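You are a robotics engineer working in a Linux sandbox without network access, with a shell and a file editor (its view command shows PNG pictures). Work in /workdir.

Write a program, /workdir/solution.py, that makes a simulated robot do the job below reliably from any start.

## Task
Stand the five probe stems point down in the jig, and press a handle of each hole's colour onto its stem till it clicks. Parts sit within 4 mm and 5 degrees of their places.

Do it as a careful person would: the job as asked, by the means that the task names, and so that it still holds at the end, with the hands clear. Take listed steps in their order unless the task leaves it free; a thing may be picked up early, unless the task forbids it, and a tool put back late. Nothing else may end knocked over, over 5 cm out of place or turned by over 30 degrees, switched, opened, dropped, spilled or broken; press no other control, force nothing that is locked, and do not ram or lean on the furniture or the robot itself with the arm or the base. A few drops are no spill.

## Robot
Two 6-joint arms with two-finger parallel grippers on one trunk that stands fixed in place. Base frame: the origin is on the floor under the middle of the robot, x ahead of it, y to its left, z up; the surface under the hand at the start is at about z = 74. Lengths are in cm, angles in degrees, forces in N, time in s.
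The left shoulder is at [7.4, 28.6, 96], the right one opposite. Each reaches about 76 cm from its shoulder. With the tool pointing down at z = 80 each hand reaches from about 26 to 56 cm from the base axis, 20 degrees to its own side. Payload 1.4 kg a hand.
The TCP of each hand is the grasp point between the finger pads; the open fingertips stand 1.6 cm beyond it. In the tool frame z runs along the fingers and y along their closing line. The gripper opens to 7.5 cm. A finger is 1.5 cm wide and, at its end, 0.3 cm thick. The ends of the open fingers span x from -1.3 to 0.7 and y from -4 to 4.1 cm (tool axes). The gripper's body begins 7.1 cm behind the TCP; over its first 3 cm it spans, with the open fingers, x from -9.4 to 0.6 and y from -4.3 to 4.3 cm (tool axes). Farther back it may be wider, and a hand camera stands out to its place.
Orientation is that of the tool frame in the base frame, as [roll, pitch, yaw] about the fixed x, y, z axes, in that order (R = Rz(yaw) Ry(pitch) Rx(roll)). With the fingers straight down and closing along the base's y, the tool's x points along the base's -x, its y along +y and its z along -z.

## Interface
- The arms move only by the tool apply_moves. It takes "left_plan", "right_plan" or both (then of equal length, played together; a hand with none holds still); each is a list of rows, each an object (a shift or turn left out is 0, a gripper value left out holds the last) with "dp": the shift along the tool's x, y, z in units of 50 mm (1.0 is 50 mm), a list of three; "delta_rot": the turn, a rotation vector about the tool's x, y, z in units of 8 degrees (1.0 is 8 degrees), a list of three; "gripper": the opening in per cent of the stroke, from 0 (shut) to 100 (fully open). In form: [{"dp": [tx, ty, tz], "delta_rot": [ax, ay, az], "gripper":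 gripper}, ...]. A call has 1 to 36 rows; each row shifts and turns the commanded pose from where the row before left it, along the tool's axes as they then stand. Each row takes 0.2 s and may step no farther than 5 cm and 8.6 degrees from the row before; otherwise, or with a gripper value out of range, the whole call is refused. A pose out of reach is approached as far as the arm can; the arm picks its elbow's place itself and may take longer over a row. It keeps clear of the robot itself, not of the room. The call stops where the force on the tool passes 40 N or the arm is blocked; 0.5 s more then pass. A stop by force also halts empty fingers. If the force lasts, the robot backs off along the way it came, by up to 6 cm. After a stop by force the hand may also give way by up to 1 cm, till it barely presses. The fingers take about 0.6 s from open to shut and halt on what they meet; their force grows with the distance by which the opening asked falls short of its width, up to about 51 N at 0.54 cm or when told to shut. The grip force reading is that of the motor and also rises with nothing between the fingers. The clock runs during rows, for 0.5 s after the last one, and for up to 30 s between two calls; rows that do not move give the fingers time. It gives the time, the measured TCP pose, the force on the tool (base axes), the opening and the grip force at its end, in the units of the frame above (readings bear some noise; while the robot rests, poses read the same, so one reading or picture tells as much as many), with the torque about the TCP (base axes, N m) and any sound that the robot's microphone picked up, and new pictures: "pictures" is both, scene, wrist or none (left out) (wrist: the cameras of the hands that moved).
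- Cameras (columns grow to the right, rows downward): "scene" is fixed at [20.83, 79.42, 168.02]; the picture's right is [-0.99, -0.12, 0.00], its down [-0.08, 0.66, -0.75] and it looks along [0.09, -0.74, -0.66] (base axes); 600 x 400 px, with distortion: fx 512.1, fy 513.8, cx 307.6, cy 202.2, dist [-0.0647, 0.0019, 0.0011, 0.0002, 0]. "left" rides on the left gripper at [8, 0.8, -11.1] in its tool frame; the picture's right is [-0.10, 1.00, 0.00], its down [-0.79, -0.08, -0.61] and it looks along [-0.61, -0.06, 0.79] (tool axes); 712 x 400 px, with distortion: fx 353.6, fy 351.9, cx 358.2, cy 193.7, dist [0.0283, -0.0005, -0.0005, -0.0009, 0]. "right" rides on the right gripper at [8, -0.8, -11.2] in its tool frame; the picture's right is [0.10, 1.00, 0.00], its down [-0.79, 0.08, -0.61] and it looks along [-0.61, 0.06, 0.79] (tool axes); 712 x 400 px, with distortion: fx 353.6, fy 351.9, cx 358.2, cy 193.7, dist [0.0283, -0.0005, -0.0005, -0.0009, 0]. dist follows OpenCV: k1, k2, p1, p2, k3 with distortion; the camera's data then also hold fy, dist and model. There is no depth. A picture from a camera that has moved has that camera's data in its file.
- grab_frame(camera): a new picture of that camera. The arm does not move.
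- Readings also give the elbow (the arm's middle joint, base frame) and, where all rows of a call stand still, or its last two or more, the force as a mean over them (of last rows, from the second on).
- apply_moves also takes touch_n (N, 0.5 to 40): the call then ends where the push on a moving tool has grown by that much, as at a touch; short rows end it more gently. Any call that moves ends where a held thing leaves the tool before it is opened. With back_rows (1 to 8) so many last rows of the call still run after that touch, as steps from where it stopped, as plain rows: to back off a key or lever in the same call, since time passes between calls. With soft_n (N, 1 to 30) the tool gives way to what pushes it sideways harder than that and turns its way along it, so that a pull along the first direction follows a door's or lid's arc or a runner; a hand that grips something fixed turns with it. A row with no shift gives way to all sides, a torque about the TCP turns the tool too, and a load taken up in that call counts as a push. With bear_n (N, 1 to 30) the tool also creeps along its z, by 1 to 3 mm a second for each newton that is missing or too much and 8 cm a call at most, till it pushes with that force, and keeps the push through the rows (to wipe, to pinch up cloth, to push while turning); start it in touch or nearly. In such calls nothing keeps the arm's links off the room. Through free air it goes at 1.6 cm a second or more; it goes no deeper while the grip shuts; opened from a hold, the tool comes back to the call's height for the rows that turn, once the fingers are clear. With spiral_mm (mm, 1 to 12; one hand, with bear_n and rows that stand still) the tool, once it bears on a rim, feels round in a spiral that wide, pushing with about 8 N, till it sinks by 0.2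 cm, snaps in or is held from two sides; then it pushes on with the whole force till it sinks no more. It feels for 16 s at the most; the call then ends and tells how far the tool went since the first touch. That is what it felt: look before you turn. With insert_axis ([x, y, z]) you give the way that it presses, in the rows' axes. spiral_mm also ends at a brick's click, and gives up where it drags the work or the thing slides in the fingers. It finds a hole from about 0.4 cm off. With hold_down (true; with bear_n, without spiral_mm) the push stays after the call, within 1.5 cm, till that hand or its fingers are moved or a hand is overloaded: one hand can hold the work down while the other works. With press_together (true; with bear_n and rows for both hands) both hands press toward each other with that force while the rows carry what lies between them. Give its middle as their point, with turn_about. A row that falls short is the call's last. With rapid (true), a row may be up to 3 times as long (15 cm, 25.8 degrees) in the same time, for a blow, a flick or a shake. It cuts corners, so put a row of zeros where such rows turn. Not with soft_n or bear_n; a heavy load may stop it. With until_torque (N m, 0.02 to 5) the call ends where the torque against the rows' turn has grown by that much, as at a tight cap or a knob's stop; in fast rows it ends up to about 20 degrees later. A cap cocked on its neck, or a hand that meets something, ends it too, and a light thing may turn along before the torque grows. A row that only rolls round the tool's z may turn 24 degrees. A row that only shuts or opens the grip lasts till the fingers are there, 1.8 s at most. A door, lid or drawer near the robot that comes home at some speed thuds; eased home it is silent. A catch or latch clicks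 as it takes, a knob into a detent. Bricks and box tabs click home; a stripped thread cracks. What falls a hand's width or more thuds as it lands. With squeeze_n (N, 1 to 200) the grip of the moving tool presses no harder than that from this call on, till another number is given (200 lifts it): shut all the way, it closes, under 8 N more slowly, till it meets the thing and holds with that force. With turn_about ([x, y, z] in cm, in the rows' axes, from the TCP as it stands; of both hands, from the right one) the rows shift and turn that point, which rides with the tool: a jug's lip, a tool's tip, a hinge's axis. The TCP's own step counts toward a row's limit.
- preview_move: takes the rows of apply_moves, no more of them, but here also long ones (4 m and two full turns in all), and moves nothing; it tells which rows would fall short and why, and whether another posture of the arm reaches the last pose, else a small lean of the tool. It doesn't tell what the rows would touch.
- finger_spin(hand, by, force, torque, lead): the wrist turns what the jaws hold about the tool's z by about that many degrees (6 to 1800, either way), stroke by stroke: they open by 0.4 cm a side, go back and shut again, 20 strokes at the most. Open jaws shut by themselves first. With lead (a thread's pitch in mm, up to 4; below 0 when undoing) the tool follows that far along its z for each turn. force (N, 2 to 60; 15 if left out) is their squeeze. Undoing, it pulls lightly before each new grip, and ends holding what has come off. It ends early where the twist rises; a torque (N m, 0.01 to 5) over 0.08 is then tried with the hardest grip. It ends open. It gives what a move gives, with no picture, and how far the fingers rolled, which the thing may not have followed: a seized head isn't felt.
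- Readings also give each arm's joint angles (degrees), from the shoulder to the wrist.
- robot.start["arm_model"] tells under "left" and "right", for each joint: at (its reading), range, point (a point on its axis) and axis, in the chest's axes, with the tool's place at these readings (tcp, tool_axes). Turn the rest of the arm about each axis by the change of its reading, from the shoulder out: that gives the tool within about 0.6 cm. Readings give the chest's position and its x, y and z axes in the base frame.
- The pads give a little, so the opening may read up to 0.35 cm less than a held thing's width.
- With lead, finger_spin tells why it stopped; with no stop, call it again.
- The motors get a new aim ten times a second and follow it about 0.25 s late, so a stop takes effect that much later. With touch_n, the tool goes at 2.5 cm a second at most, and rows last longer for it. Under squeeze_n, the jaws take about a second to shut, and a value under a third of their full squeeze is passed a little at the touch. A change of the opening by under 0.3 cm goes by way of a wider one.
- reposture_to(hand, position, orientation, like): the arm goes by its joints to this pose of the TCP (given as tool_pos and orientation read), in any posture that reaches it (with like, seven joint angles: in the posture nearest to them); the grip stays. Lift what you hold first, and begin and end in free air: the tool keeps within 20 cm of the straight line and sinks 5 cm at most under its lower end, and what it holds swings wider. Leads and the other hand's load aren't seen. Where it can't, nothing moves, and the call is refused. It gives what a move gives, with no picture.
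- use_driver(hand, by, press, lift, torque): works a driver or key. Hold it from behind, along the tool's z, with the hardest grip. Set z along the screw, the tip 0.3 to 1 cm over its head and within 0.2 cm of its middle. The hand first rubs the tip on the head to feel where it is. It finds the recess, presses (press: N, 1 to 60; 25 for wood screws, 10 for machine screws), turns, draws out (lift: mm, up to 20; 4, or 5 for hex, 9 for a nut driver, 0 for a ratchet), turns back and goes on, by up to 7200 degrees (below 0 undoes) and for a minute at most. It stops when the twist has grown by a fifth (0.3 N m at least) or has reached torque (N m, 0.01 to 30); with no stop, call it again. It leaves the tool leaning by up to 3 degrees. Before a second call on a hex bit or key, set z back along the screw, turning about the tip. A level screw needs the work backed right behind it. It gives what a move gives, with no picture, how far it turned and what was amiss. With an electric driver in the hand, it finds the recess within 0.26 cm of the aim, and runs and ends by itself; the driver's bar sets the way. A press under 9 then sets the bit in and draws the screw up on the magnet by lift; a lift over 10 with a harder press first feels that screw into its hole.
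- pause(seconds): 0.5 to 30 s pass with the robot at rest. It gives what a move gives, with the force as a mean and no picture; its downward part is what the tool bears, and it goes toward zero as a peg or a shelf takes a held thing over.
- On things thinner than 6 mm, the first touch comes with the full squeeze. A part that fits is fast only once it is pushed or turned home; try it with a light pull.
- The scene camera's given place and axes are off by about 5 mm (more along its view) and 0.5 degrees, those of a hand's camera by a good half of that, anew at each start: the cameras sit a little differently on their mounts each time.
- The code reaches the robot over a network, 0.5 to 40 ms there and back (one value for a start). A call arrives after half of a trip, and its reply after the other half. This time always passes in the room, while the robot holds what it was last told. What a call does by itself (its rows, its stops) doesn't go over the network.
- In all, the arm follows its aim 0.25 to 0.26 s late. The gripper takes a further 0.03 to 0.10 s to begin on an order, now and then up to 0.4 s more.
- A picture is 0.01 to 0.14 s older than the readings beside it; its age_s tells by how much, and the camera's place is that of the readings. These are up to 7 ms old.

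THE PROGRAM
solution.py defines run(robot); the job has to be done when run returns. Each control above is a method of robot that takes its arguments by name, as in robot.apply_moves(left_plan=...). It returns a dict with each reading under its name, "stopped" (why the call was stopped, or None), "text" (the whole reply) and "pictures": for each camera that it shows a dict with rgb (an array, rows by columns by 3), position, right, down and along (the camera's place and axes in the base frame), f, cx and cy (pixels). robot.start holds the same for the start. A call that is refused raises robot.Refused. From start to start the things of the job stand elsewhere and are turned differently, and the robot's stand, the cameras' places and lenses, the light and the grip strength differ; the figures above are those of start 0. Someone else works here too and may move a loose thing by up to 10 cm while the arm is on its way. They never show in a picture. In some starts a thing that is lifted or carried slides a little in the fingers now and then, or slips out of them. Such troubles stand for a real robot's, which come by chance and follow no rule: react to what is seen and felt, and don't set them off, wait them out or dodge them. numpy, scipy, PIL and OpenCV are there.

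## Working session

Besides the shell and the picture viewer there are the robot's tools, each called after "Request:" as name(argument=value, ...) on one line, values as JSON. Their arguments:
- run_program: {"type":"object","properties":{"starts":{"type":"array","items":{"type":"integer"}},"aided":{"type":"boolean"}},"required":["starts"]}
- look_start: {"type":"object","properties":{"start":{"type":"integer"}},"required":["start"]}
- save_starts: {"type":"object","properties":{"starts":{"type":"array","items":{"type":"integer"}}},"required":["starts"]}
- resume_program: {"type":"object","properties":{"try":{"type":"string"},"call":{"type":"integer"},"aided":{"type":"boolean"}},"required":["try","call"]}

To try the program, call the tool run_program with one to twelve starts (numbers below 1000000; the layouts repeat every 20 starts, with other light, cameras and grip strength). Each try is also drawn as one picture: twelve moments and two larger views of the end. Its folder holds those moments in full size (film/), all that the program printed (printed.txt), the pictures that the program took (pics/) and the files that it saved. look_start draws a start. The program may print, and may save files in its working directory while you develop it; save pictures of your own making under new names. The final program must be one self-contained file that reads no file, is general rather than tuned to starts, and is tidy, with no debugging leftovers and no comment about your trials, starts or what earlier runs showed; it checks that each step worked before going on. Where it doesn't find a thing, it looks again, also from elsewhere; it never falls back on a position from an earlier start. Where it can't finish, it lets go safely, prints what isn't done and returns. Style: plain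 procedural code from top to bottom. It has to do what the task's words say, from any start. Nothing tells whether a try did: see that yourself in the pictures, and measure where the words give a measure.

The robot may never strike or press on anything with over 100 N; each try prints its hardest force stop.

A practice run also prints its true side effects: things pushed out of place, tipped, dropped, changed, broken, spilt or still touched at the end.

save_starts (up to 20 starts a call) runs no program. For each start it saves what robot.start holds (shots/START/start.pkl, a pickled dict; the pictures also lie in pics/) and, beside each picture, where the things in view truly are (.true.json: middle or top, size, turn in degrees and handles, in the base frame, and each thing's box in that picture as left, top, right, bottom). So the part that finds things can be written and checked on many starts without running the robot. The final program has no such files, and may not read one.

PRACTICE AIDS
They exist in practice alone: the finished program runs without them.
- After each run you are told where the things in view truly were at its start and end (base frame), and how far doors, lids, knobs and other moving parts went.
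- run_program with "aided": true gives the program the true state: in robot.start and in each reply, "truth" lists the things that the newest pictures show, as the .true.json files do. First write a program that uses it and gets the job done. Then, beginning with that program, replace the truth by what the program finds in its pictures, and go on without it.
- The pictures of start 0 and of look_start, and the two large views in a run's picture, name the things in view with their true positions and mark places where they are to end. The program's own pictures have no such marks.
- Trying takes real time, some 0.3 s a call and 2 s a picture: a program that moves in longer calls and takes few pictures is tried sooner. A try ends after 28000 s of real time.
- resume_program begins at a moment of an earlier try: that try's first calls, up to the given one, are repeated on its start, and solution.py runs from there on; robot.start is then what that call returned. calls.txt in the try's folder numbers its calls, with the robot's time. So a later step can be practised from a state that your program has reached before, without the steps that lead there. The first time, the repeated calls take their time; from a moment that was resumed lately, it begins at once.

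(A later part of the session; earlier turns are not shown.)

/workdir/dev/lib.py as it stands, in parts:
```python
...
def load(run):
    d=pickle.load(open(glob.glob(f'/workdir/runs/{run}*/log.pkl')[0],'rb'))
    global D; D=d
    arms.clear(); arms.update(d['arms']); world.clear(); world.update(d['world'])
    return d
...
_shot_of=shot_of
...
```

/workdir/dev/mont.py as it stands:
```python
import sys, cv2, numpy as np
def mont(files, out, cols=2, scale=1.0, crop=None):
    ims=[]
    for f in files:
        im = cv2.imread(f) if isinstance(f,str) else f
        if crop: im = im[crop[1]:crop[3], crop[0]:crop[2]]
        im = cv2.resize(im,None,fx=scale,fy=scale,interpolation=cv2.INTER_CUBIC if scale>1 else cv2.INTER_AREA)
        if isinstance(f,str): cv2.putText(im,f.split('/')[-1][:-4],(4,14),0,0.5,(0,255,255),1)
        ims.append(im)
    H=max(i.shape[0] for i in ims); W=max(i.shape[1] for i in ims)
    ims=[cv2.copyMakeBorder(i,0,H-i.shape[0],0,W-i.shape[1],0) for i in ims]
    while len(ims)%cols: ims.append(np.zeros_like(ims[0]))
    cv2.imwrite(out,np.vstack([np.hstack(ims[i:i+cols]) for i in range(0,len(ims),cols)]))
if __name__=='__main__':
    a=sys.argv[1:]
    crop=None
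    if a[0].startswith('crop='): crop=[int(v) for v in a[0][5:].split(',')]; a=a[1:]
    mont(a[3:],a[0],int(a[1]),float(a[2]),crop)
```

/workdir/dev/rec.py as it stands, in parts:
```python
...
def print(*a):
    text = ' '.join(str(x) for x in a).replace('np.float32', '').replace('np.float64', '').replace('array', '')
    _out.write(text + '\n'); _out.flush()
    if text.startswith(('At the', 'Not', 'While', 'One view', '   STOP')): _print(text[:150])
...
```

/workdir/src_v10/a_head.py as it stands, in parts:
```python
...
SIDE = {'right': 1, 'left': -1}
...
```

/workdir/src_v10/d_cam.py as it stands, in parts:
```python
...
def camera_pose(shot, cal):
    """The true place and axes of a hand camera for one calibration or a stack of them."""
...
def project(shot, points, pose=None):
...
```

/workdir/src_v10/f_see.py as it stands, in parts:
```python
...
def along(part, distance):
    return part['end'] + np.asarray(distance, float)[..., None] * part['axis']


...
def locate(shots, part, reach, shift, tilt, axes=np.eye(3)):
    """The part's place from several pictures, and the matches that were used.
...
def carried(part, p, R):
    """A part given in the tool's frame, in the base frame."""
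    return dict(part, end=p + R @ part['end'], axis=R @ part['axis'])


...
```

```bash
cd /workdir && cat src/g_pick.py; cat dev/evalflip.py; cat dev/mkset2.py; cat dev/wrongway.py; cat build.sh; cat dev/full.py; ls -la /tmp/set2.pkl
```

```text
# ---------------------------------------------------------------- finding a part and picking it up

def holding_pose(held, end, axis, toward):
    """The tool's pose that has a held part's end at this place and along axis, with the fingers pointing toward."""
    R = frame(axis, toward) @ frame(held['axis'], UP).T
    return end - R @ held['end'], R


def seat_of(hole):
    """Where the next part's end meets its seat, and how far it goes in."""
    if hole['filled']:
        return hole['at'] + (STEM_LENGTH - HOLE_DEPTH) * UP, BORE_DEPTH
    return hole['at'], HOLE_DEPTH - 0.8


def choose_heading(hand, held, hole):
    """The cost and the direction of the fingers with which a part so held best goes into its seat."""
    mouth, depth = seat_of(hole)
    angles = np.arange(-50.0, 51, 5)
    p, R = holding_pose(held, mouth, UP, heading(angles))
    q = np.array([motor_angles(hand, p + height * UP - back * R[..., 2], R)
                  for height, back in ((4, 0), (-depth, 0), (0, 5))])
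    margin = joint_margin(q).min(0)
    room = clearance(hand, q, TUCKED, obstacles(hole)).min(0)
    cost = abs(angles - 20 * SIDE[hand]) / 4 + np.maximum(15 - margin, 0) + 15 * np.maximum(1.2 - room, 0)
    cost[(margin < 5) | (room < 0)] = np.inf
    return cost.min(), angles[np.argmin(cost)]


def grips(part, hole):
    """Ways to take a lying part, as (cost, (hand, lean, roll, slide), the part's place in the hand, the fingers' direction).

    A grip that cannot go on to the seat costs a detour: it only serves to turn the part round.
    """
    stem = part['name'] == 'stem'
    down = frame(part['axis'], -UP)[:, 0]
    rolls = np.arange(-30.0, 31, 6)
    towards = mix(down, np.cross(part['axis'], down), rolls)
    flat = stem and middle_of(part)[2] < TABLE_Z + 1.3
    options = []
    leans, slides = ((0, 10, 20), (0, 4, -6)) if stem else ((-10, -5, 0, 10, 20, 30), (0,))
    for hand, way, lean, slide in product(SIDE, (1, -1), leans, slides):
        axis = -way * mix(heading(0.0), UP, lean)
        held = new_part(part['name'], (1.2 if flat else 0.35) * UP - (12 - 0.135 * lean + slide if stem else 3) * axis, axis)
        p, R = holding_pose(held, part['end'], part['axis'], towards)
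        q = np.array([motor_angles(hand, p - height * towards, R) for height in (0, 7)])
        margin = joint_margin(q).min(0)
        room = clearance(hand, q, TUCKED, obstacles()[1:]).min(0)
        cost = (min(choose_heading(hand, held, hole)[0], DETOUR) + np.maximum(15 - margin, 0)
                + 3 * np.maximum(3.5 - room, 0) ** 2 + abs(rolls) * (8 if flat else 0.5 if stem else 1)
                + abs(lean - (5 if flat else 20)) / (2 if stem else 3) + max(-lean, 0) + 4 * abs(slide))
        for k in np.flatnonzero((margin > 4) & (room > 0)):
            key = (hand, way * lean, rolls[k], slide)
            blame = sum(sum(a == b for a, b in zip(key, failed)) ** 2 for failed in world['failed'])
            shallower = 0 if stem else 0.025 * abs(rolls[k]) + 0.012 * max(lean - 10, 0)
            options.append((cost[k] + 1.5 * blame, key, dict(held, end=held['end'] + shallower * UP), towards[k]))
            world.setdefault('rooms', {})[key] = room[k]  #D
    return sorted(options, key=lambda option: option[0])


def choose_grip(part, hole):
    options = grips(part, hole)
    if not options:
        raise OutOfReach
    print('   grip', options[0][:2], len(options), 'room %.1f' % world['rooms'][options[0][1]])  #D
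    return options[0][1:]


def title(name):
    return name if name == 'stem' else name + ' handle'


def resting_heights(name):
    """The heights of a part's axis where it is laid out, and on the bare table."""
    return (STEM_REST_Z, TABLE_Z + STEM_RADIUS) if name == 'stem' else (HANDLE_REST_Z, TABLE_Z + HANDLE_RADIUS)


def survey(place, names):
    """Look down on a place of the table and note the parts of these kinds that lie in view."""
    options = []
    for hand in SIDE:
        bearing = np.degrees(np.arctan2(place[1] + 30 * SIDE[hand], place[0]))
        q, choice = viewing_poses(hand, np.r_[place, TABLE_Z + 2], np.arange(-60, 61, 15), (55, 65, 75, 85),
                                  (30, 36), (0,), 30, TUCKED)
        cost = (abs(choice[:, 0]) / 5 + abs(choice[:, 1] - 75) / 2 - choice[:, 2] / 2
                + np.maximum(15 - joint_margin(q), 0) / 2 + abs(bearing) / 3
                + 5 * (abs(arms[OTHER[hand]]['q'] - TUCKED).max() > 7))
        options += [(cost.min(), hand, q[np.argmin(cost)])] if len(q) else []
    if not options:
        return
    _, hand, posture = min(options, key=lambda option: option[0])
    travel(OTHER[hand], TUCKED)
    set_gap(hand, WIDE_GAP)
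    travel(hand, posture)
    shot = hide_probes(look(hand))
    found = [m for name in names for m in spot(shot, name, resting_heights(name)[0])[::-1]
             if m['share'] > 0.6 and m['fit'] > 0.25 and m['end_fit'] > 0.18 and not on_fixture(m['part'])]
    print('   survey', len(LOG) - 1, hand, place, [(m['part']['name'], middle_of(m['part'])[:2], brief(m)) for m in found])  #D
    for m in found:
        others = [other['part'] for other in found if other['fit'] > 0.38 and other['part']['name'] != m['part']['name']]
        world['seen'] = [old for old in world['seen'] if not same_place(old['part'], m['part'])]
        world['seen'].append(dict(m, eye=shot['at'], aside=side_step(m['part'], others), ends_known='stem' in names))


def side_step(part, others):
    """The shift of the open fingers that brings one of them down between a handle and another that lies against it."""
    at, across = middle_of(part), np.cross(UP, part['axis'])
    step = np.zeros(3)
    for other in others:
        off = at - along(other, np.clip((at - other['end']) @ other['axis'], 0, other['length']))
        apart = np.linalg.norm(off)
        if apart < OPEN_GAP:
            step += np.sign(off @ across) * across * (OPEN_GAP + 0.3 - max(apart, 2 * HANDLE_RADIUS)) / 2
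    return step


def on_fixture(part):
    """Whether a sighting lies on the jig or on the blocks beside it, whose edges and labels can look like parts."""
    x, y, _ = from_jig(middle_of(part))
    return (abs(x) < 4.7 and abs(y) < 16) or (x > -6 and y > 22)


def same_place(a, b):
    return a['name'] == b['name'] and np.linalg.norm(middle_of(a) - middle_of(b)) < 1.8 and askew(a, b) < 0.2


def askew(a, b):
    return np.linalg.norm(np.cross(a['axis'], b['axis']))


def likely_place(name):
    return world['likely'].get(name, world['jig'][:2] + [-14, -12 if name == 'stem' else 10])


def nearest_first():
    """The holes, in the order of their handles' distance from the jig: the near ones need the most room."""
    try:
        survey(likely_place('handle'), COLOURS)
        survey(likely_place('handle') + BEYOND, COLOURS)
    except Stuck as trouble:
        print('While looking for the handles: %s.' % trouble)
    ahead = {m['part']['name']: middle_of(m['part'])[0] for m in sorted(world['seen'], key=lambda m: m['fit'])}
    return sorted(world['holes'], key=lambda hole: -ahead.get(hole['colour'], 0))


def candidates(name):
    """The sightings of a kind of part, the clear ones first; looks over more of the table when they run out.

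    After a drop, all loose parts of the kind are looked for anew, and one that lies across the others comes first.
    """
    def sighted():
        return [m for m in world['seen'] if m['part']['name'] == name]

    likely = likely_place(name)
    places = [np.array([x, y]) for x in world['jig'][0] + np.arange(-26, 7, 10) for y in np.arange(-36, 37, 12)]
    places = [likely, likely + BEYOND] + sorted(places, key=lambda place: np.linalg.norm(place - likely))
    wanted = [name] if name == 'stem' else [hole['colour'] for hole in world['holes'] if not hole['capped']]
    loose = sum(not hole['filled'] for hole in world['holes']) if name == 'stem' else 1
    dropped, world['dropped'] = world['dropped'] == name, None
    if dropped:
        world['seen'] = [m for m in world['seen'] if m['part']['name'] not in wanted]
        for place in places[:6]:
            if sum(m['fit'] > 0.4 for m in sighted()) < loose:
                survey(place, wanted)
    tried = []
    for looks, place in enumerate(places + [None]):
        while True:
            least = 0 if looks > 7 else 0.45 if name == 'stem' and not dropped else 0.38
            fresh = [m for m in sighted() if m['fit'] > least and sum(same_place(m['part'], old) for old in tried) < 2]
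            if not fresh:
                break
            cradle = world['cradles'].get(name) if dropped else None
            best = max(fresh, key=lambda m: m['fit'] * m['share'] + (3 * askew(m['part'], cradle) if cradle else 0))
            world['seen'] = [m for m in world['seen'] if m is not best]
            tried.append(best['part'])
            yield best
        if place is not None:
            survey(place, wanted)


def examine(sighting, hole):
    """Fix a lying part's place, and which end is which, from two near views; None if it is not where it was seen."""
    part = sighting['part']
    (hand, *_), held, toward = choose_grip(part, hole)
    p, R = holding_pose(held, part['end'], part['axis'], toward)
    sides = motor_angles(hand, p - 8 * toward + np.outer((6, -6, 4, -4), R[:, 1]), R)
    travel(OTHER[hand], TUCKED)
    set_gap(hand, OPEN_GAP)
    ease = np.minimum(np.minimum(joint_margin(sides) / 2, clearance(hand, sides)), [3.2, 3.2, 3, 3])
    shots = []
    for posture in [sides[np.argmax(ease)]] * int(ease.max() > 0.5) + [motor_angles(hand, p - 7 * toward, R)]:
        travel(hand, posture)
        shots.append(hide_probes(look(hand)))
    low = at_height(part, sighting['eye'], resting_heights(part['name'])[1])
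    guesses = (part, flipped(part), low, flipped(low))
    results = [locate(shots, guess, (1.3, 1.8, 7), (2, 2, 2), (10, 10, 10)) for guess in guesses]
    scores = [sum(m['fit'] * m['share'] for m in matches) for _, matches in results]
    doubt = [1, 1.15, 1.1, 1.25] if sighting['ends_known'] else [1, 1, 1.1, 1.1]
    part, matches = results[np.argmax(np.array(scores) / doubt)]
    print('   examine', len(LOG) - 1, hand, middle_of(part), part['axis'], [[brief(m) for m in ms] for _, ms in results]); truth(part)  #D
    if len(matches) < len(shots) or min(m['fit'] for m in matches) < 0.3:
        return None
    height = middle_of(part)[2]
    level = min(resting_heights(part['name']), key=lambda level: abs(height - level))
    if part['name'] != 'stem' or (abs(height - level) < 1 and abs(part['axis'][2]) * STEM_LENGTH < 1):
        part = new_part(part['name'], np.r_[part['end'][:2], level], part['axis'] * [1, 1, 0])
        return locate(shots[-1:], part, (0.5, 0.6, 2), (1, 1, 0.02), (5, 5, 0.1))[0]
    return part if TABLE_Z - 1 < height < JIG_Z + 3 else None


def approach(hand, p, R, toward, distances):
    """Near a pose along the fingers' direction in stages; back off if the hand is held up on the way."""
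    for distance in distances:
        for _ in range(2 if distance > 3 else 1):
            glide(hand, p - distance * toward, R)
            print('      stage', distance, (tool_pose(hand)[0] - p + distance * toward) @ R, arms[hand]['force'])  #D
            if np.linalg.norm(p - distance * toward - tool_pose(hand)[0]) < 1.3:
                break
        else:
            relax(hand)
            glide(hand, p - 7 * toward, R)
            raise Stuck('the %s hand is held up' % hand)


def grasp(part, hole, aside):
    """Take a lying part and lift it; returns the hand, or None if the part has been moved meanwhile."""
    key, held, toward = choose_grip(part, hole)
    hand, arm = key[0], arms[key[0]]
    world['failed'].append(key)
    p, R = holding_pose(held, part['end'], part['axis'], toward)
    p0, R0 = tool_pose(hand)
    if np.linalg.norm(p - 7 * toward - p0) > 2.5 or np.linalg.norm(turn_vector(R0.T @ R)) > 5:
        travel(OTHER[hand], TUCKED)
        set_gap(hand, OPEN_GAP)
        travel(hand, motor_angles(hand, p - 7 * toward, R))
    approach(hand, p, R, toward, (5, 3.2))
    near, matches = locate([hide_probes(look(hand))], part, (0.8, 0.8, 5), (1, 1, 0.02), (5, 5, 0.1))
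    print('   low', len(LOG) - 1, middle_of(near) - middle_of(part), [brief(m) for m in matches])  #D
    if not matches or np.linalg.norm(middle_of(near) - middle_of(part)) > 0.7:
        glide(hand, p - 7 * toward, R)
        return None
    p, R = holding_pose(held, near['end'], near['axis'], toward)
    print('   aside', aside)  #D
    p = p + aside
    approach(hand, p, R, toward, (2.6, 2, 1.5, 1, 0.5, 0) if aside.any() else (2, 1, 0))
    print('   down', world['n'], (tool_pose(hand)[0] - p) @ R, arm['force'])  #D
    set_gap(hand, 0)
    print('   shut', arm['gap'], (tool_pose(hand)[0] - p) @ R)  #D
    if not 0.55 * near['radius'] * 2 < arm['gap'] < near['radius'] * 2 + 0.25:
        set_gap(hand, OPEN_GAP)
        glide(hand, p - 7 * toward, R)
        raise Stuck('the fingers did not close on the %s' % title(part['name']))
    held = in_tool(near, *tool_pose(hand))
    arm['holds'] = new_part(part['name'], held['end'] * [1, 0, 1], held['axis'] * [1, 0, 1])
    arm['source'] = (near, toward)
    world['cradles'].setdefault(near['name'], near)
    glide(hand, p - 8 * toward, R)
    check_hold(hand)
    return hand


def check_hold(hand):
    """See with the hand's own camera how the lifted part lies in the fingers, and which end of a handle shows."""
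    arm, pose, shot = arms[hand], tool_pose(hand), hide_probes(look(hand))
    guess = carried(arm['holds'], *pose)
    results = [locate([shot], part, (0.35, 0.4, 2), (0.1, 0.15, 0.03), (0.3, 0.7, 0.3), pose[1])
               for part in (guess, flipped(guess))]
    fits = [sum(m['fit'] for m in matches) for _, matches in results]
    other_way = guess['name'] != 'stem' and fits[1] > max(1.12 * fits[0], 0.4)
    arm['holds'] = in_tool(results[int(other_way)][0], *pose)
    if other_way:
        arm['source'] = (flipped(arm['source'][0]), arm['source'][1])
    print('   lifted', len(LOG) - 1, arm['holds']['end'], arm['holds']['axis'], np.array(fits), 'FLIP' * int(other_way))  #D


def lay_back(hand):
    """Put the held part down where it was taken from."""
    arm = arms[hand]
    part, toward = arm['source']
    p, R = holding_pose(arm['holds'], part['end'], part['axis'], toward)
    travel(OTHER[hand], TUCKED)
    travel(hand, motor_angles(hand, p - 7 * toward, R))
    for height in (4, 2, 0.8, 0):
        glide(hand, p - height * toward, R)
    arm['holds'] = None
    world['seen'].append(dict(part=part, fit=1, share=1, eye=middle_of(part) + 30 * UP, aside=0 * UP, ends_known=True))
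    set_gap(hand, OPEN_GAP)
    glide(hand, p - 7 * toward, R)


def turn_round(hand, hole):
    """Lay the held part down so that it can be taken in a better way: in its cradle, or turned where it lay."""
    arm = arms[hand]
    part, toward = arm['source']
    cradle = world['cradles'][part['name']]
    places = [(0, cradle, -UP), (0, flipped(cradle), -UP)]
    for angle in np.arange(-90.0, 91, 30):
        turned = carried(dict(part, end=part['end'] - middle_of(part)), middle_of(part), turn(angle * UP))
        places.append((30 + abs(angle) / 3, turned, turn(angle * UP) @ toward))
    least = DETOUR
    for effort, place, down in places:
        p, R = holding_pose(arm['holds'], place['end'], place['axis'], down)
        q = motor_angles(hand, p - np.outer((0, 4.5, 7), down), R)
        if (effort < least and joint_margin(q).min() > 4 and clearance(hand, q[1]) > 0
                and clearance(hand, q[0], TUCKED, obstacles()[1:]) > 0):
            for cost, *_ in grips(place, hole)[:1]:
                if cost + effort < least:
                    least, arm['source'] = cost + effort, (place, down)
    print('   TURN', middle_of(part), part['axis'], middle_of(arm['source'][0]), arm['source'][0]['axis'], least)  #D
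    lay_back(hand)


def fetch(name, hole):
    """Find a part and pick it up so that it can go to its seat; returns the hand that holds it, or None."""
    why = 'no %s is to be seen' % title(name)
    for sighting in candidates(name):
        try:
            part = examine(sighting, hole)
            if part:
                world['likely'][name] = middle_of(part)[:2]
                hand = grasp(part, hole, sighting['aside'])
                if hand and np.isfinite(choose_heading(hand, arms[hand]['holds'], hole)[0]):
                    return hand
                if hand:
                    turn_round(hand, hole)
        except OutOfReach:
            why = 'no hand reaches the %s as it lies' % title(name)
            print('   unreachable', middle_of(sighting['part']), sighting['part']['axis'])  #D
    print('At the %s hole: %s.' % (hole['colour'], why))
    return None
import lib,sys,collections
from lib import *
from lib import _shot_of
S=pickle.load(open('/tmp/set.pkl','rb'))
src=open('/workdir/src/f_see.py').read()
old="(0.9 - np.ptp(log, axis=-1)) / 0.5"
def so(s):
    s=_shot_of(s); s['empty']=_shot_of(s['empty']) if s.get('empty') is not None else None; return s
var=sys.argv[1]
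if var!='cur':
    assert old in src; exec(src.replace(old,var),lib.__dict__)
locate=lib.locate
R=collections.defaultdict(list)
for e in S:
    if e['name']!='black' and (var!='cur' or e['kind']!='lifted'): continue
    shots=[so(s) for s in e['shots']]
    if e['kind']=='examine':
        ax=unit(e['axis']*[1,1,0])*np.sign(e['axis'][1]); p=new_part(e['name'],np.r_[e['mid'][:2],75.7]-3.3*ax,ax)
        sc=[sum(m['fit']*m['share'] for m in locate(shots,g,(1.3,1.8,7),(2,2,2),(10,10,10))[1])/len(shots) for g in (p,flipped(p))]
    else:
        s=shots[0]; h=[h for h in SIDE if s['holds'][h]][0]; pose=s['tool'][h]; p=carried(s['holds'][h],*pose)
        if not e['right']: p=flipped(p)
        a=((0.35,0.4,2),(0.1,0.15,0.03),(0.3,0.7,0.3)) if e['kind']=='lifted' else ((1.3,1.3,6),(0.8,0.02,0.8),(8,0.1,8))
        sc=[sum(m['fit'] for m in locate(shots,g,*a,pose[1])[1]) for g in (p,flipped(p))]
    R[e['kind'],e['name']].append((round(float(sc[0]/max(sc[1],.01)),2),round(float(sc[0]),2),e['run'][:3]+e['run'][9:]+':%d'%e['id']))
print(var)
for k,v in R.items(): print(' ',k,len(v),'ratio med %.2f'%np.median([x[0] for x in v]),'fit med %.2f min %.2f'%(np.median([x[1] for x in v]),min(x[1] for x in v)),sorted(v)[:5])
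from lib import *
import re,os
S=[]
for f in sorted(glob.glob('/workdir/runs/0[234]*/log.pkl')):
    run=f.split('/')[3]
    if int(run[:3]) not in (24,25,27,32,33,35,39,42) or not os.path.exists(f.replace('.pkl','.txt')): continue
    d=pickle.load(open(f,'rb')); log=d['log']; name=None; k=0
    for l in open(f.replace('.pkl','.txt')):
        if l.startswith('=='): name=l.split()[1]
        m=re.match(r'   measure (\d+) ',l)
        if m:
            i=int(m[1]); k+=1
            if S and S[-1]['id']==i and S[-1]['run']==run: continue
            if name!='black' and k%5: continue
            s=dict(log[i]); s['empty']=dict(log[s['empty']],empty=None)
            S.append(dict(run=run,name=name,shot=s,id=i))
pickle.dump(S,open('/tmp/set2.pkl','wb'))
A=[]
for e in S:
    s,m=e['shot'],e['shot']['empty']
    g=lambda s:np.log(s['rgb'].astype(np.float32)+12)
    ok=(s['free']>0)&(m['free']>0)
    a,b=[cv2.cvtColor(x['rgb'],cv2.COLOR_RGB2GRAY).astype(np.float32)[:200] for x in (s,m)]
    (dx,dy),_=cv2.phaseCorrelate(np.log(a+12),np.log(b+12),cv2.createHanningWindow(a.shape[::-1],cv2.CV_32F))
    A.append([np.linalg.norm(s['at']-m['at']),np.linalg.norm(s['read_at']-m['read_at']),np.linalg.norm(turn_vector(s['axes'].T@m['axes'])),np.hypot(dx,dy),*abs(np.median((g(s)-g(m))[ok],axis=0))])
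print(len(S),'at, read_at, turn, pixel shift, gain rgb'); print(np.percentile(A,(10,50,90,100),axis=0))


_examine = examine; FOOLED = set()
def examine(sighting, hole):
    part = _examine(sighting, hole)
    if part and part['name'] not in FOOLED:
        FOOLED.add(part['name']); print('FOOL', part['name']); return flipped(part)
    return part
_inspect = inspect; GHOST = []
def inspect(hole, name):
    proud = _inspect(hole, name)
    if name == 'black' and not GHOST:
        GHOST.append(1); print('GHOST'); return 0.0
    return proud
def run(robot):
    try:
        resume(robot, '038_start7735', 263)
        take_readings(robot.start)
        world['seen'] = []
        for hole in nearest_first():
            fit_part(hole['colour'], hole, hole['colour'] != 'black')
        make_safe()
        _print([(h['colour'], h['clicked']) for h in world['holes']])
    finally:
        dump()
#!/bin/bash
cd /workdir; cat src/[a-y]_*.py dev/rec.py "$@" > solution.py; python3 -m py_compile solution.py

job = run
def run(robot):
    try:
        job(robot)
    finally:
        dump()
-rw-r--r-- 1 agent agent 549119802 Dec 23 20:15 /tmp/set2.pkl
```

```bash
cd /workdir && cat dev/lib.py dev/rec.py; cat src/c_move.py; nproc; free -g
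```

```text
import glob, pickle, sys
import numpy as np, cv2
for f in sorted(glob.glob('/workdir/src/[a-y]_*.py')):
    exec(compile(open(f).read(), f, 'exec'), globals())
np.set_printoptions(precision=2, suppress=True, linewidth=200)
sys.path.insert(0,'/workdir/dev')
from mont import mont
def load(run):
    d=pickle.load(open(glob.glob(f'/workdir/runs/{run}*/log.pkl')[0],'rb'))
    global D; D=d
    arms.clear(); arms.update(d['arms']); world.clear(); world.update(d['world'])
    return d
def shot_of(s, recal=False):
    s=dict(s, rgb=s['rgb'].astype(np.float32), free=s['free'].astype(np.float32))
    if recal: s['at'],s['axes']=camera_pose(s,arms[s['hand']]['cal'])
    return s
def bgr(s, mask=False):
    im=np.clip(s['rgb'],0,255).astype(np.uint8)[...,::-1].copy()
    if mask:
        c,_=cv2.findContours((s['free']>0).astype(np.uint8),cv2.RETR_LIST,cv2.CHAIN_APPROX_NONE); cv2.drawContours(im,c,-1,(255,0,255),1)
    return im
def dot(im,uv,col=(0,0,255),r=2,k=1):
    for u in np.reshape(uv,(-1,2)): cv2.circle(im,tuple(int(round(((a+0.5)*k-0.5)*16)) for a in u),int(r*16),col,1,cv2.LINE_AA,4)
def label(im,t): cv2.putText(im,str(t),(4,14),0,0.5,(0,255,255),1); return im
_shot_of=shot_of
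def shot_of(s,recal=False):
    s=_shot_of(s,recal)
    if s.get('empty') is not None: s['empty']=shot_of(D['log'][s['empty']])
    else: s['empty']=None
    if 'white' not in s: s['white']=np.percentile(s['rgb'].max(-1)[s['free']>0],80)
    return s
def draw(im,s,part,col=(0,255,0),k=1,off=(0,0)):
    ss=np.r_[part['outline'][0]]; r=part['outline'][1]
    w=unit(np.cross(part['axis'],part['end']-s['at']))
    P=np.vstack([along(part,ss)+r[:,None]*w,(along(part,ss)-r[:,None]*w)[::-1]])
    uv=((project(s,P)-off+0.5)*k-0.5)*16
    cv2.polylines(im,[uv.round().astype(np.int32)],True,col,1,cv2.LINE_AA,4)
    dot(im,project(s,part['end'])-off,col,3,k)
def jac(hand,q):
    p,R=fk(hand,q); P,RR=fk(hand,q+1e-3*np.eye(6))
    return np.vstack([((P-p)/100).T/np.radians(1e-3), turn_vector(RR@R.T).T/1e-3])


import pickle, time, copy
np.set_printoptions(precision=2, suppress=True, linewidth=200)
LOG = []
_print = print
_out = open('log.txt', 'w')
def print(*a):
    text = ' '.join(str(x) for x in a).replace('np.float32', '').replace('np.float64', '').replace('array', '')
    _out.write(text + '\n'); _out.flush()
    if text.startswith(('At the', 'Not', 'While', 'One view', '   STOP')): _print(text[:150])
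TRACE = []
class Spy:
    def __init__(self, robot):
        self.robot = robot; self.start = robot.start; self.Refused = robot.Refused
        world['n'] = 0; world['t'] = robot.start.get('t', 0)
        if robot.start.get('truth'): world['truth'] = robot.start['truth']
    def __getattr__(self, name):
        def call(**kw):
            reply = getattr(self.robot, name)(**kw)
            world['n'] += 1
            if reply.get('truth'): world['truth'] = reply['truth']
            if 't' in reply:
                world['t'] = reply['t']; world['reply'] = reply
                TRACE.append((world['n'], {k: v for k, v in kw.items() if 'plan' not in k}, {k: v for k, v in reply.items() if k not in ('pictures', 'truth')}))
            if reply.get('stopped'): print('   STOP', world['n'], reply['stopped'])
            for line in reply['text'].split('\n'):
                if 'sound' in line.lower() or 'heard' in line or 'click' in line: print('   SOUND', world['n'], line)
            return reply
        return call
_look = look; SHOTS = []
def look(hand, empty=None):
    s = _look(hand, empty)
    s['id'] = len(LOG)
    SHOTS.append(s)
    for old in SHOTS[-6:-1]: LOG[old['id']].update(at=old['at'], free=old['free'].astype(np.uint8))
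    del SHOTS[:-6]
    LOG.append(dict(s, empty=empty['id'] if empty else None, rgb=s['rgb'].astype(np.uint8), free=s['free'].astype(np.uint8), truth=world.get('truth'), n=world.get('n'), tool={h: tool_pose(h) for h in SIDE},
                    holds={h: (dict(arms[h]['holds']) if arms[h]['holds'] else None) for h in SIDE}))
    return s
def brief(m):
    return 'f%.2f s%.2f e%.2f' % (m['fit'], m['share'], m['end_fit'])
def truth(part):
    c = [t for t in world.get('truth', []) if t['name'] == ('probe stem' if part['name'] == 'stem' else part['name'] + ' handle')]
    if c:
        t = min(c, key=lambda t: np.linalg.norm(np.array(t['centre']) - middle_of(part))); print('      truth', {k: t[k] for k in ('centre', 'yaw', 'tilt') if k in t})
_send = send
AIMS = []; SNAP = {}
def send(hand, *a, **k):
    r = _send(hand, *a, **k)
    if len(SNAP) < 100000: SNAP[world['n']] = copy.deepcopy(dict(arms={h: {k: v for k, v in a.items() if k != 'view'} for h, a in arms.items()}, world={k: v for k, v in world.items() if k not in ('robot', 'reply', 'sightings', 'truth', 'spy')}))
    AIMS.append((world['n'], hand, arms[hand]['aim'], arms[hand]['q'], r[hand + '_ft_force'], r[hand + '_ft_torque']))
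    return r
_begin = begin
def begin(robot):
    return _begin(Spy(robot))
def state():
    return dict(arms=arms, world={k: v for k, v in world.items() if k not in ('robot', 'reply')})
def dump():
    pickle.dump(dict(log=LOG, trace=TRACE, aims=AIMS, snap=SNAP, **state()), open('log.pkl', 'wb'))
def resume(robot, run, n):
    d = pickle.load(open('/workdir/runs/%s/log.pkl' % run, 'rb'))
    k = max(i for i in d['snap'] if i <= n)
    arms.update(d['snap'][k]['arms']); world.update(d['snap'][k]['world']); world['sightings'] = d['world']['sightings']
    world['robot'] = Spy(robot); world['n'] = n
    for h in SIDE: arms[h]['view'] = d['arms'][h]['view']
    return d

# ---------------------------------------------------------------- moving

def take_readings(reply):
    for hand, arm in arms.items():
        R = Rotation.from_euler('xyz', reply[hand + '_orientation'], degrees=True).as_matrix()
        q = ik(hand, np.array(reply[hand + '_tool_pos'], float), R)
        if np.isnan(q).any():
            q = np.delete(reply[hand + '_joint angles'], 2)
        arm['play'] = np.clip(arm['play'] - (q - arm.get('q', q)), -PLAY, PLAY)
        arm.update(q=q, gap=reply[hand + '_finger_gap'], force=np.array(reply[hand + '_ft_force']))
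    world['snapped'] |= any(sound in str(reply.get('heard')) for sound in ('snap', 'click'))
    return reply


def order(control, **arguments):
    """Call one of the robot's controls and take the readings that it gives."""
    try:
        return take_readings(getattr(world['robot'], control)(**arguments))
    except world['robot'].Refused as refusal:
        raise Stuck('%s was refused (%s)' % (control, refusal))


def check_holds():
    """Notice a part that has left the fingers, and note where to look for it."""
    for hand, arm in arms.items():
        if arm['holds'] and arm['gap'] < 0.3 * arm['holds']['radius']:
            world['dropped'], arm['holds'] = arm['holds']['name'], None
            world['likely'][world['dropped']] = tool_pose(hand)[0][:2]
            raise Stuck('the part slipped out of the %s hand' % hand)


def send(hand, postures, rest=1, gap=None):
    """Play motor angles as rows, one posture a row, with some rows at rest behind them."""
    arm = arms[hand]
    p, R = fk(hand, np.vstack([arm['aim'], *postures]))
    rows = [{'dp': (R[k].T @ (p[k + 1] - p[k]) / 5).tolist(), 'delta_rot': (turn_vector(R[k].T @ R[k + 1]) / 8).tolist()}
            for k in range(len(postures))] + [{'dp': [0, 0, 0]} for _ in range(rest)]
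    if gap is not None:
        rows[0]['gripper'] = float(np.clip(gap / 7.5 * 100, 0, 100))
    for first in range(0, len(rows), 36):
        reply = order('apply_moves', **{hand + '_plan': rows[first:first + 36]})
        if reply['stopped']:
            for each in arms.values():
                each['aim'] = each['q']
            if arm['holds']:
                order('apply_moves', **{hand + '_plan': [{'gripper': 0}] * 3})
            break
        if 'out of reach' in reply['text']:
            arm['aim'] = arm['q']
            order('reposture_to', hand=hand, position=reply[hand + '_tool_pos'], orientation=reply[hand + '_orientation'],
                  like=reply[hand + '_joint angles'])
            raise Stuck('the %s arm cannot go on' % hand)
    else:
        arm['aim'] = postures[-1] if len(postures) else arm['aim']
    check_holds()
    return reply


def between(hand, start, end, step=3.0):
    """Postures from start to end, close enough together for one row each."""
    p, R = fk(hand, np.linspace(start, end, 21))
    turns = np.linalg.norm(turn_vector(np.swapaxes(R[:-1], 1, 2) @ R[1:]), axis=1)
    longest = max(np.linalg.norm(np.diff(p, axis=0), axis=1).max() / step, turns.max() / (2.4 * step))
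    return np.linspace(start, end, int(20 * longest) + 2)[1:]


def route(hand, start, goal):
    """Corners of a free way from one posture to another."""
    def free(a, b):
        path = np.linspace(a, b, int(abs(b - a).max() / 2.5) + 2)
        from_ends = np.minimum(abs(path - start).max(1) / 8 + at_ends[0], abs(path - goal).max(1) / 8 + at_ends[1])
        return (clearance(hand, path) >= np.minimum(2.0, from_ends - 0.3)).all()

    at_ends = clearance(hand, np.array([start, goal]))
    if free(start, goal):
        return [goal]
    rng = np.random.default_rng(0)
    vias = start + rng.uniform(0, 1, (900, 1)) * (goal - start) + rng.normal(size=(900, 6)) * rng.uniform(3, 30, (900, 1))
    vias = vias[(joint_margin(vias) > 5) & (clearance(hand, vias) > 2.5)]
    vias = vias[np.argsort(np.linalg.norm(vias - start, axis=1) + np.linalg.norm(vias - goal, axis=1))][:150]
    leaving, arriving = [], []
    for via in vias:
        out, home = free(start, via), free(via, goal)
        if out and home:
            return [via, goal]
        leaving += [via] * int(out)
        arriving += [via] * int(home)
    for first in leaving[:10]:
        for second in arriving[:10]:
            if free(first, second):
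                return [first, second, goal]
    raise Stuck('no free way for the %s arm' % hand)


def travel(hand, goal, checked=True):
    """Go to a posture through free air."""
    arm = arms[hand]
    if joint_margin(goal) < 0:
        raise Stuck('a pose is out of reach of the %s arm' % hand)
    if max(abs(arm['aim'] - goal).max(), abs(arm['q'] - goal).max() - 7) < 0.1:
        return
    for _ in range(3):
        corners = [arm['aim']] + (route(hand, arm['q'], goal) if checked else [goal])
        reply = send(hand, np.vstack([between(hand, a, b) for a, b in zip(corners, corners[1:])]), 2)
        if abs(arm['q'] - goal).max() < 7 and not reply['stopped']:
            return
        send(hand, [], 3)
    raise Stuck('the %s arm does not get where it is sent' % hand)


def glide(hand, p, R, step=1.0, load=None):
    """Go straight to a true pose, keeping the lead that the command has over the soft arm.

    In free air the lead is made to overcome the joints' friction; in touch, load is added to it.
    """
    arm = arms[hand]
    p0, R0 = tool_pose(hand)
    spin = turn_vector(R0.T @ R)
    n = int(max(np.linalg.norm(p - p0) / step, np.linalg.norm(spin) / (2 * step))) + 1
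    share = np.arange(1, n + 1)[:, None] / n
    path = motor_angles(hand, p0 + share * (p - p0), R0 @ turn(share * spin))
    lead = arm['aim'] - arm['q']
    if load is None:
        wanted = path[-1] - arm['q'] - arm['play']
        way = np.sign(wanted) * (abs(wanted) > 0.12)
        lead = np.clip(np.where(way, way * np.maximum(way * lead, FRICTION), lead), -2.5, 2.5)
    else:
        lead = lead + load
    path += lead - arm['play']
    if joint_margin(path).min() < 0:
        raise Stuck('a pose is out of reach of the %s arm' % hand)
    return send(hand, np.vstack([between(hand, arm['aim'], path[0], 1.5), path[1:]]))


def lead_for(hand, force, point):
    """The lead of the command that makes the soft joints push with this force at a point of the tool."""
    p, R = fk(hand, arms[hand]['q'] + np.vstack([np.zeros(6), 0.01 * np.eye(6)]))
    places = (p + R @ point) / 100
    return (places[1:] - places[0]) @ force / np.radians(0.01) / STIFFNESS


def relax(hand):
    """Take the command back to where the arm stands, so that it stops pushing."""
    return send(hand, between(hand, arms[hand]['aim'], arms[hand]['q'], 1.0))


def withdraw(hand, back, up):
    """Draw the hand back and up from the work, tipping it if the arm needs that."""
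    p, R = tool_pose(hand)
    for share, tip in ((1, 0), (1, 10), (1, -10), (0.6, 0), (0.6, 15), (0.6, -15)):
        goal = p - share * back * R[:, 2] + up * UP, turn(tip * R[:, 1]) @ R
        if joint_margin(motor_angles(hand, *goal)) > 3:
            return glide(hand, *goal)
    raise Stuck('the %s hand cannot draw back' % hand)


def set_gap(hand, gap):
    if abs(arms[hand]['gap'] - gap) > 0.2:
        send(hand, [], 3, gap)

2
               total        used        free      shared  buff/cache   available
Mem:               3           0           1           0           2           3
Swap:              0           0           0
```

```bash
cd /workdir && ls runs/041_start399917; cat runs/041_start399917/printed.txt; sed -n 330,420p runs/041_start399917/calls.txt | cut -c1-200; ls runs/041_start399917/pics | tail -80 | tr '\n' ' '
```

```text
calls.txt
film
film.png
pics
printed.txt
solution.py
At the black hole: the black handle does not find its seat.
At the black hole: the black handle does not find its seat.
At the black hole: the black handle does not find its seat.
At the black hole: the black handle does not find its seat.
At the black hole: the black handle does not find its seat.
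At the black hole: no stem is to be seen.
Not done: the black hole lacks its stem and handle.
330 559.5 s grab_frame
331 561.1 s apply_moves
332 562.2 s apply_moves
333 563.3 s apply_moves
334 563.3 s grab_frame
335 563.6 s grab_frame
336 563.6 s grab_frame
337 565.4 s apply_moves
338 566.5 s apply_moves
339 567.6 s apply_moves
340 568.7 s apply_moves
341 569.9 s apply_moves
342 571.0 s apply_moves
343 572.1 s apply_moves
344 573.2 s apply_moves
345 574.4 s apply_moves
346 575.5 s apply_moves
347 576.8 s apply_moves
348 578.8 s apply_moves
349 580.1 s apply_moves
350 582.0 s apply_moves
351 582.0 s grab_frame
352 586.9 s apply_moves
353 588.0 s apply_moves
354 592.6 s apply_moves
355 592.6 s grab_frame
356 594.3 s apply_moves
357 594.3 s grab_frame
358 597.9 s apply_moves
359 599.2 s apply_moves
360 599.2 s grab_frame
361 600.3 s apply_moves
362 601.4 s apply_moves
363 602.4 s apply_moves
364 603.7 s apply_moves
365 606.4 s apply_moves
366 606.4 s grab_frame
367 611.8 s apply_moves
368 617.8 s apply_moves
369 619.3 s apply_moves
370 619.3 s grab_frame
371 620.9 s apply_moves
372 622.2 s apply_moves
373 623.6 s apply_moves
374 623.6 s grab_frame
375 629.0 s apply_moves
376 630.2 s apply_moves
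377 631.3 s apply_moves
378 631.3 s grab_frame
379 634.9 s apply_moves
380 635.9 s apply_moves
381 637.0 s apply_moves
382 637.0 s grab_frame
383 637.2 s grab_frame
384 637.3 s grab_frame
385 639.0 s apply_moves
386 640.2 s apply_moves
387 641.3 s apply_moves
388 642.4 s apply_moves
389 643.6 s apply_moves
390 644.7 s apply_moves
391 645.8 s apply_moves
392 646.9 s apply_moves
393 648.5 s apply_moves
394 651.0 s apply_moves
395 652.3 s apply_moves
396 653.9 s apply_moves
397 653.9 s grab_frame
398 655.9 s apply_moves
399 657.0 s apply_moves
400 658.1 s apply_moves
401 658.2 s grab_frame
402 658.4 s grab_frame
403 658.5 s grab_frame
404 660.3 s apply_moves
405 661.4 s apply_moves
406 662.5 s apply_moves
407 663.7 s apply_moves
408 664.8 s apply_moves
409 666.1 s apply_moves
410 667.2 s apply_moves
411 668.2 s apply_moves
412 669.7 s apply_moves
413 672.2 s apply_moves
414 673.4 s apply_moves
415 674.9 s apply_moves
416 674.9 s grab_frame
417 676.6 s apply_moves
418 677.8 s apply_moves
419 678.9 s apply_moves
420 678.9 s grab_frame
815_left.json 815_left.png 816_left.json 816_left.png 817_right.json 817_right.png 832_left.json 832_left.png 836_left.json 836_left.png 837_left.json 837_left.png 838_right.json 838_right.png 862_right.json 862_right.png 865_left.json 865_left.png 868_right.json 868_right.png 871_right.json 871_right.png 873_right.json 873_right.png 876_right.json 876_right.png 882_right.json 882_right.png 886_left.json 886_left.png 890_left.json 890_left.png 895_left.json 895_left.png 896_left.json 896_left.png 897_right.json 897_right.png 909_left.json 909_left.png 913_left.json 913_left.png 914_left.json 914_left.png 915_right.json 915_right.png 927_left.json 927_left.png 931_left.json 931_left.png 932_left.json 932_left.png 933_right.json 933_right.png 945_left.json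 945_left.png 949_left.json 949_left.png 950_left.json 950_left.png 951_right.json 951_right.png 966_left.json 966_left.png 970_left.json 970_left.png 974_left.json 974_left.png 975_left.json 975_left.png 976_right.json 976_right.png 987_left.json 987_left.png 991_left.json 991_left.png 992_left.json 992_left.png 993_right.json 993_right.png 
```

```bash
cd /workdir/dev && cat > evalmeas.py <<'EOF'
import lib,sys,collections,time
from lib import *
from lib import _shot_of
S=pickle.load(open('/tmp/set2.pkl','rb'))
S=[e for e in S if e['name']=='black']
print(len(S), list(S[0]['shot'].keys()), list(S[0]['shot']['empty'].keys()))
src=open('/workdir/src/f_see.py').read()
old="change = np.linalg.norm(cv2.GaussianBlur(log - np.log(before + 12), (0, 0), 1), axis=-1)"
def so(s):
    s=_shot_of(s); s['empty']=_shot_of(s['empty']); return s
def register(s):
    m=s['empty']
    a,b=[np.log(x['rgb'].sum(-1)+36) for x in (s,m)]
    mask=((s['free']>0)&(m['free']>0)).astype(np.uint8)
    M=np.eye(2,3,dtype=np.float32)
    (dx,dy),_=cv2.phaseCorrelate(a*mask+a[mask>0].mean()*(1-mask),b*mask+b[mask>0].mean()*(1-mask),cv2.createHanningWindow(a.shape[::-1],cv2.CV_32F))
    M[:,2]=dx,dy
    try: _,M=cv2.findTransformECC(a,b,M,cv2.MOTION_EUCLIDEAN,(3,30,1e-5),mask,3)
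    except cv2.error: print('ecc fail')
    w=lambda im,f:cv2.warpAffine(im,M,a.shape[::-1],flags=f|cv2.WARP_INVERSE_MAP,borderMode=cv2.BORDER_REPLICATE)
    rgb=w(m['rgb'],cv2.INTER_LINEAR)
    gain=np.median(((s['rgb']+12)/(rgb+12))[mask>0],axis=0)
    s['empty']=dict(s,rgb=(rgb+12)*gain-12,free=w(m['free'],cv2.INTER_NEAREST),empty=None)
    return s
def same(s):
    m=s['empty']; m['at']=camera_pose(m,CAL)[0]
var=sys.argv[1]
R=[]
for e in S:
    s=so(e['shot'])
    if var=='reg': s=register(s)
    h=[h for h in SIDE if s['holds'][h]][0]; pose=s['tool'][h]; g=carried(s['holds'][h],*pose)
    row=[]
    for reach in ((1.3,1.3,6),(2.2,3.0,24)):
        part,ms=locate([s],g,reach,(0.8,0.02,0.8),(8,0.1,8),pose[1])
        row+=[ms[0]['fit'] if ms else 0, ms[0]['end_fit'] if ms else 0, np.degrees(np.linalg.norm(part['axis']-g['axis'])), np.linalg.norm(part['end']-g['end'])]
    R.append(row)
R=np.array(R); np.save('/tmp/meas_%s.npy'%var,R)
print(var); print(np.percentile(R,(0,5,25,50,75,95,100),axis=0))
for e,r in zip(S,R):
    if r[0]<0.45 or r[6]>6: print(e['run'],e['id'],r)
EOF
(python3 evalmeas.py cur > /tmp/cur.txt 2>&1 &) ; time python3 evalmeas.py reg > /tmp/reg.txt 2>&1; sleep 20; cat /tmp/cur.txt /tmp/reg.txt
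```

```text
94 ['hand', 'q', 'play', 'gap', 'rgb', 'focal', 'centre', 'dist', 'read_at', 'read_axes', 'at', 'axes', 'free', 'white', 'empty', 'id', 'truth', 'n', 'tool', 'holds'] ['hand', 'q', 'play', 'gap', 'rgb', 'focal', 'centre', 'dist', 'read_at', 'read_axes', 'at', 'axes', 'free', 'white', 'id', 'empty', 'truth', 'n', 'tool', 'holds']
cur
[[ 0.34  0.3   0.01  0.01  0.36  0.33  0.01  0.01]
 [ 0.42  0.38  0.02  0.03  0.43  0.4   0.03  0.03]
 [ 0.57  0.54  0.17  0.09  0.58  0.57  0.19  0.09]
 [ 0.67  0.66  0.4   0.16  0.67  0.66  0.48  0.16]
 [ 0.72  0.75  1.11  0.27  0.72  0.75  1.27  0.28]
 [ 0.79  0.84  2.76  0.47  0.79  0.84 10.5   0.47]
 [ 0.83  0.89  5.51  0.62  0.83  0.89 13.17  0.63]]
024_start1 76 [ 0.44  0.45  0.93  0.5   0.54  0.63 13.17  0.63]
025_start15 107 [0.41 0.44 1.59 0.22 0.41 0.44 1.59 0.22]
025_start16 109 [ 0.52  0.55  1.01  0.11  0.61  0.76 12.77  0.22]
025_start16 110 [ 0.58  0.55  0.35  0.02  0.72  0.75 12.4   0.13]
025_start17 100 [0.44 0.43 0.17 0.33 0.57 0.6  7.93 0.35]
025_start18 154 [0.43 0.44 0.22 0.19 0.43 0.44 0.22 0.19]
027_start34 101 [ 0.4   0.3   0.06  0.24  0.46  0.56 11.65  0.35]
032_start42 100 [0.46 0.59 5.1  0.33 0.5  0.64 9.88 0.38]
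032_start45 102 [ 0.48  0.52  0.02  0.22  0.58  0.65 12.6   0.36]
032_start46 97 [0.39 0.33 0.21 0.06 0.39 0.33 0.21 0.06]
033_start50 105 [0.43 0.44 0.36 0.39 0.43 0.44 0.36 0.39]
033_start57 98 [0.34 0.34 0.22 0.25 0.41 0.45 8.67 0.36]
033_start59 99 [0.45 0.36 1.2  0.53 0.45 0.36 1.2  0.53]
033_start59 100 [0.42 0.36 0.04 0.14 0.42 0.36 0.04 0.14]
042_start399917 98 [0.36 0.41 0.32 0.23 0.36 0.41 0.32 0.23]
94 ['hand', 'q', 'play', 'gap', 'rgb', 'focal', 'centre', 'dist', 'read_at', 'read_axes', 'at', 'axes', 'free', 'white', 'empty', 'id', 'truth', 'n', 'tool', 'holds'] ['hand', 'q', 'play', 'gap', 'rgb', 'focal', 'centre', 'dist', 'read_at', 'read_axes', 'at', 'axes', 'free', 'white', 'id', 'empty', 'truth', 'n', 'tool', 'holds']
reg
[[0.44 0.38 0.   0.01 0.44 0.38 0.   0.01]
 [0.54 0.49 0.04 0.03 0.54 0.51 0.04 0.03]
 [0.66 0.61 0.18 0.09 0.66 0.61 0.18 0.09]
 [0.72 0.72 0.42 0.16 0.72 0.72 0.42 0.16]
 [0.77 0.79 1.09 0.27 0.77 0.79 1.09 0.27]
 [0.82 0.85 1.81 0.47 0.82 0.85 1.81 0.47]
 [0.83 0.9  3.95 0.6  0.83 0.9  7.5  0.6 ]]
032_start42 101 [0.47 0.46 2.46 0.09 0.52 0.5  7.5  0.16]
033_start59 100 [0.44 0.38 0.17 0.14 0.44 0.38 0.17 0.14]
real	2m21.332s
user	1m52.005s
sys	0m1.366s
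```

```bash
cd /workdir/dev && cat > evalreg.py <<'EOF'
import lib,sys,collections,time
from lib import *
from lib import _shot_of
S=pickle.load(open('/tmp/set2.pkl','rb'))
def so(s):
    s=_shot_of(s); s['empty']=_shot_of(s['empty']); return s
def ecc(m,s,mask):
    a,b=[np.log(x['rgb'].sum(-1)+36) for x in (m,s)]
    M=np.eye(2,3,dtype=np.float32)
    try: _,M=cv2.findTransformECC(a,b,M,cv2.MOTION_EUCLIDEAN,(3,30,1e-5),mask,3)
    except cv2.error: print('ecc fail')
    return M,0
def lk(m,s,mask,kind):
    old,new=(cv2.cvtColor(x['rgb'],cv2.COLOR_RGB2GRAY) for x in (m,s))
    old,new=(np.uint8(np.clip(128+100*(np.log(x+12)-cv2.GaussianBlur(np.log(x+12),(0,0),8)),0,255)) for x in (old,new))
    c=cv2.goodFeaturesToTrack(old,400,0.01,8,mask=cv2.erode(mask,np.ones((15,15))))
    mv,st,_=cv2.calcOpticalFlowPyrLK(old,new,c,None,maxLevel=2)
    if kind=='aff': M,inl=cv2.estimateAffine2D(c,mv,ransacReprojThreshold=1)
    else: M,inl=cv2.findHomography(c,mv,cv2.RANSAC,1)
    return M,inl.mean()
R=[]
for e in S:
    s=so(e['shot']); m=s['empty']; mask=((s['free']>0)&(m['free']>0)).astype(np.uint8)
    h=[h for h in SIDE if s['holds'][h]][0]; g=carried(s['holds'][h],*s['tool'][h]); uv=project(s,along(g,2)).astype(int)
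    roi=np.zeros_like(mask); roi[max(uv[1]-70,0):uv[1]+70,max(uv[0]-70,0):uv[0]+70]=1; roi=(roi*mask)>0
    row=[];P=[]
    for M,inl in ((np.eye(2,3),0),ecc(m,s,mask),lk(m,s,mask,'aff'),lk(m,s,mask,'hom')):
        M=np.vstack([M,[0,0,1]])[:3]
        rgb=cv2.warpPerspective(m['rgb'],M,mask.shape[::-1],borderMode=cv2.BORDER_REPLICATE)
        d=np.log(s['rgb']+12)-np.log(rgb+12); d-=np.median(d[mask>0],axis=0)
        ch=np.linalg.norm(cv2.GaussianBlur(d,(0,0),0.7),axis=-1)
        row+=[(ch[roi]>0.15).mean()]; p=M@np.r_[uv,1]; P.append(p[:2]/p[2])
    R.append(row+[inl]+[np.linalg.norm(P[k]-P[3]) for k in range(3)])
R=np.array(R); print(np.percentile(R,(0,5,25,50,75,95,100),axis=0).round(3).tolist()); print(R.mean(0).round(4).tolist())
print(np.percentile(R[:,1:4]-R[:,1:4].min(1)[:,None],(50,90,99,100),axis=0).round(3).tolist())
EOF
time python3 evalreg.py
```

```text
[[0.071, 0.044, 0.045, 0.043, 0.356, 0.34, 0.006, 0.016], [0.121, 0.058, 0.058, 0.055, 0.549, 0.577, 0.05, 0.051], [0.19, 0.088, 0.093, 0.072, 0.752, 0.934, 0.113, 0.109], [0.239, 0.129, 0.135, 0.11, 0.855, 1.438, 0.208, 0.194], [0.315, 0.175, 0.18, 0.152, 0.933, 2.099, 0.344, 0.347], [0.449, 0.23, 0.253, 0.209, 0.978, 7.068, 1.401, 1.928], [0.652, 0.344, 0.493, 0.31, 0.992, 14.172, 5.343, 10.19]]
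[0.2602, 0.1349, 0.1411, 0.1168, 0.8229, 2.0767, 0.3506, 0.4669]
[[0.009, 0.01, 0.0], [0.054, 0.075, 0.003], [0.113, 0.178, 0.023], [0.135, 0.298, 0.041]]
real	2m26.564s
user	1m47.831s
sys	0m10.180s
```

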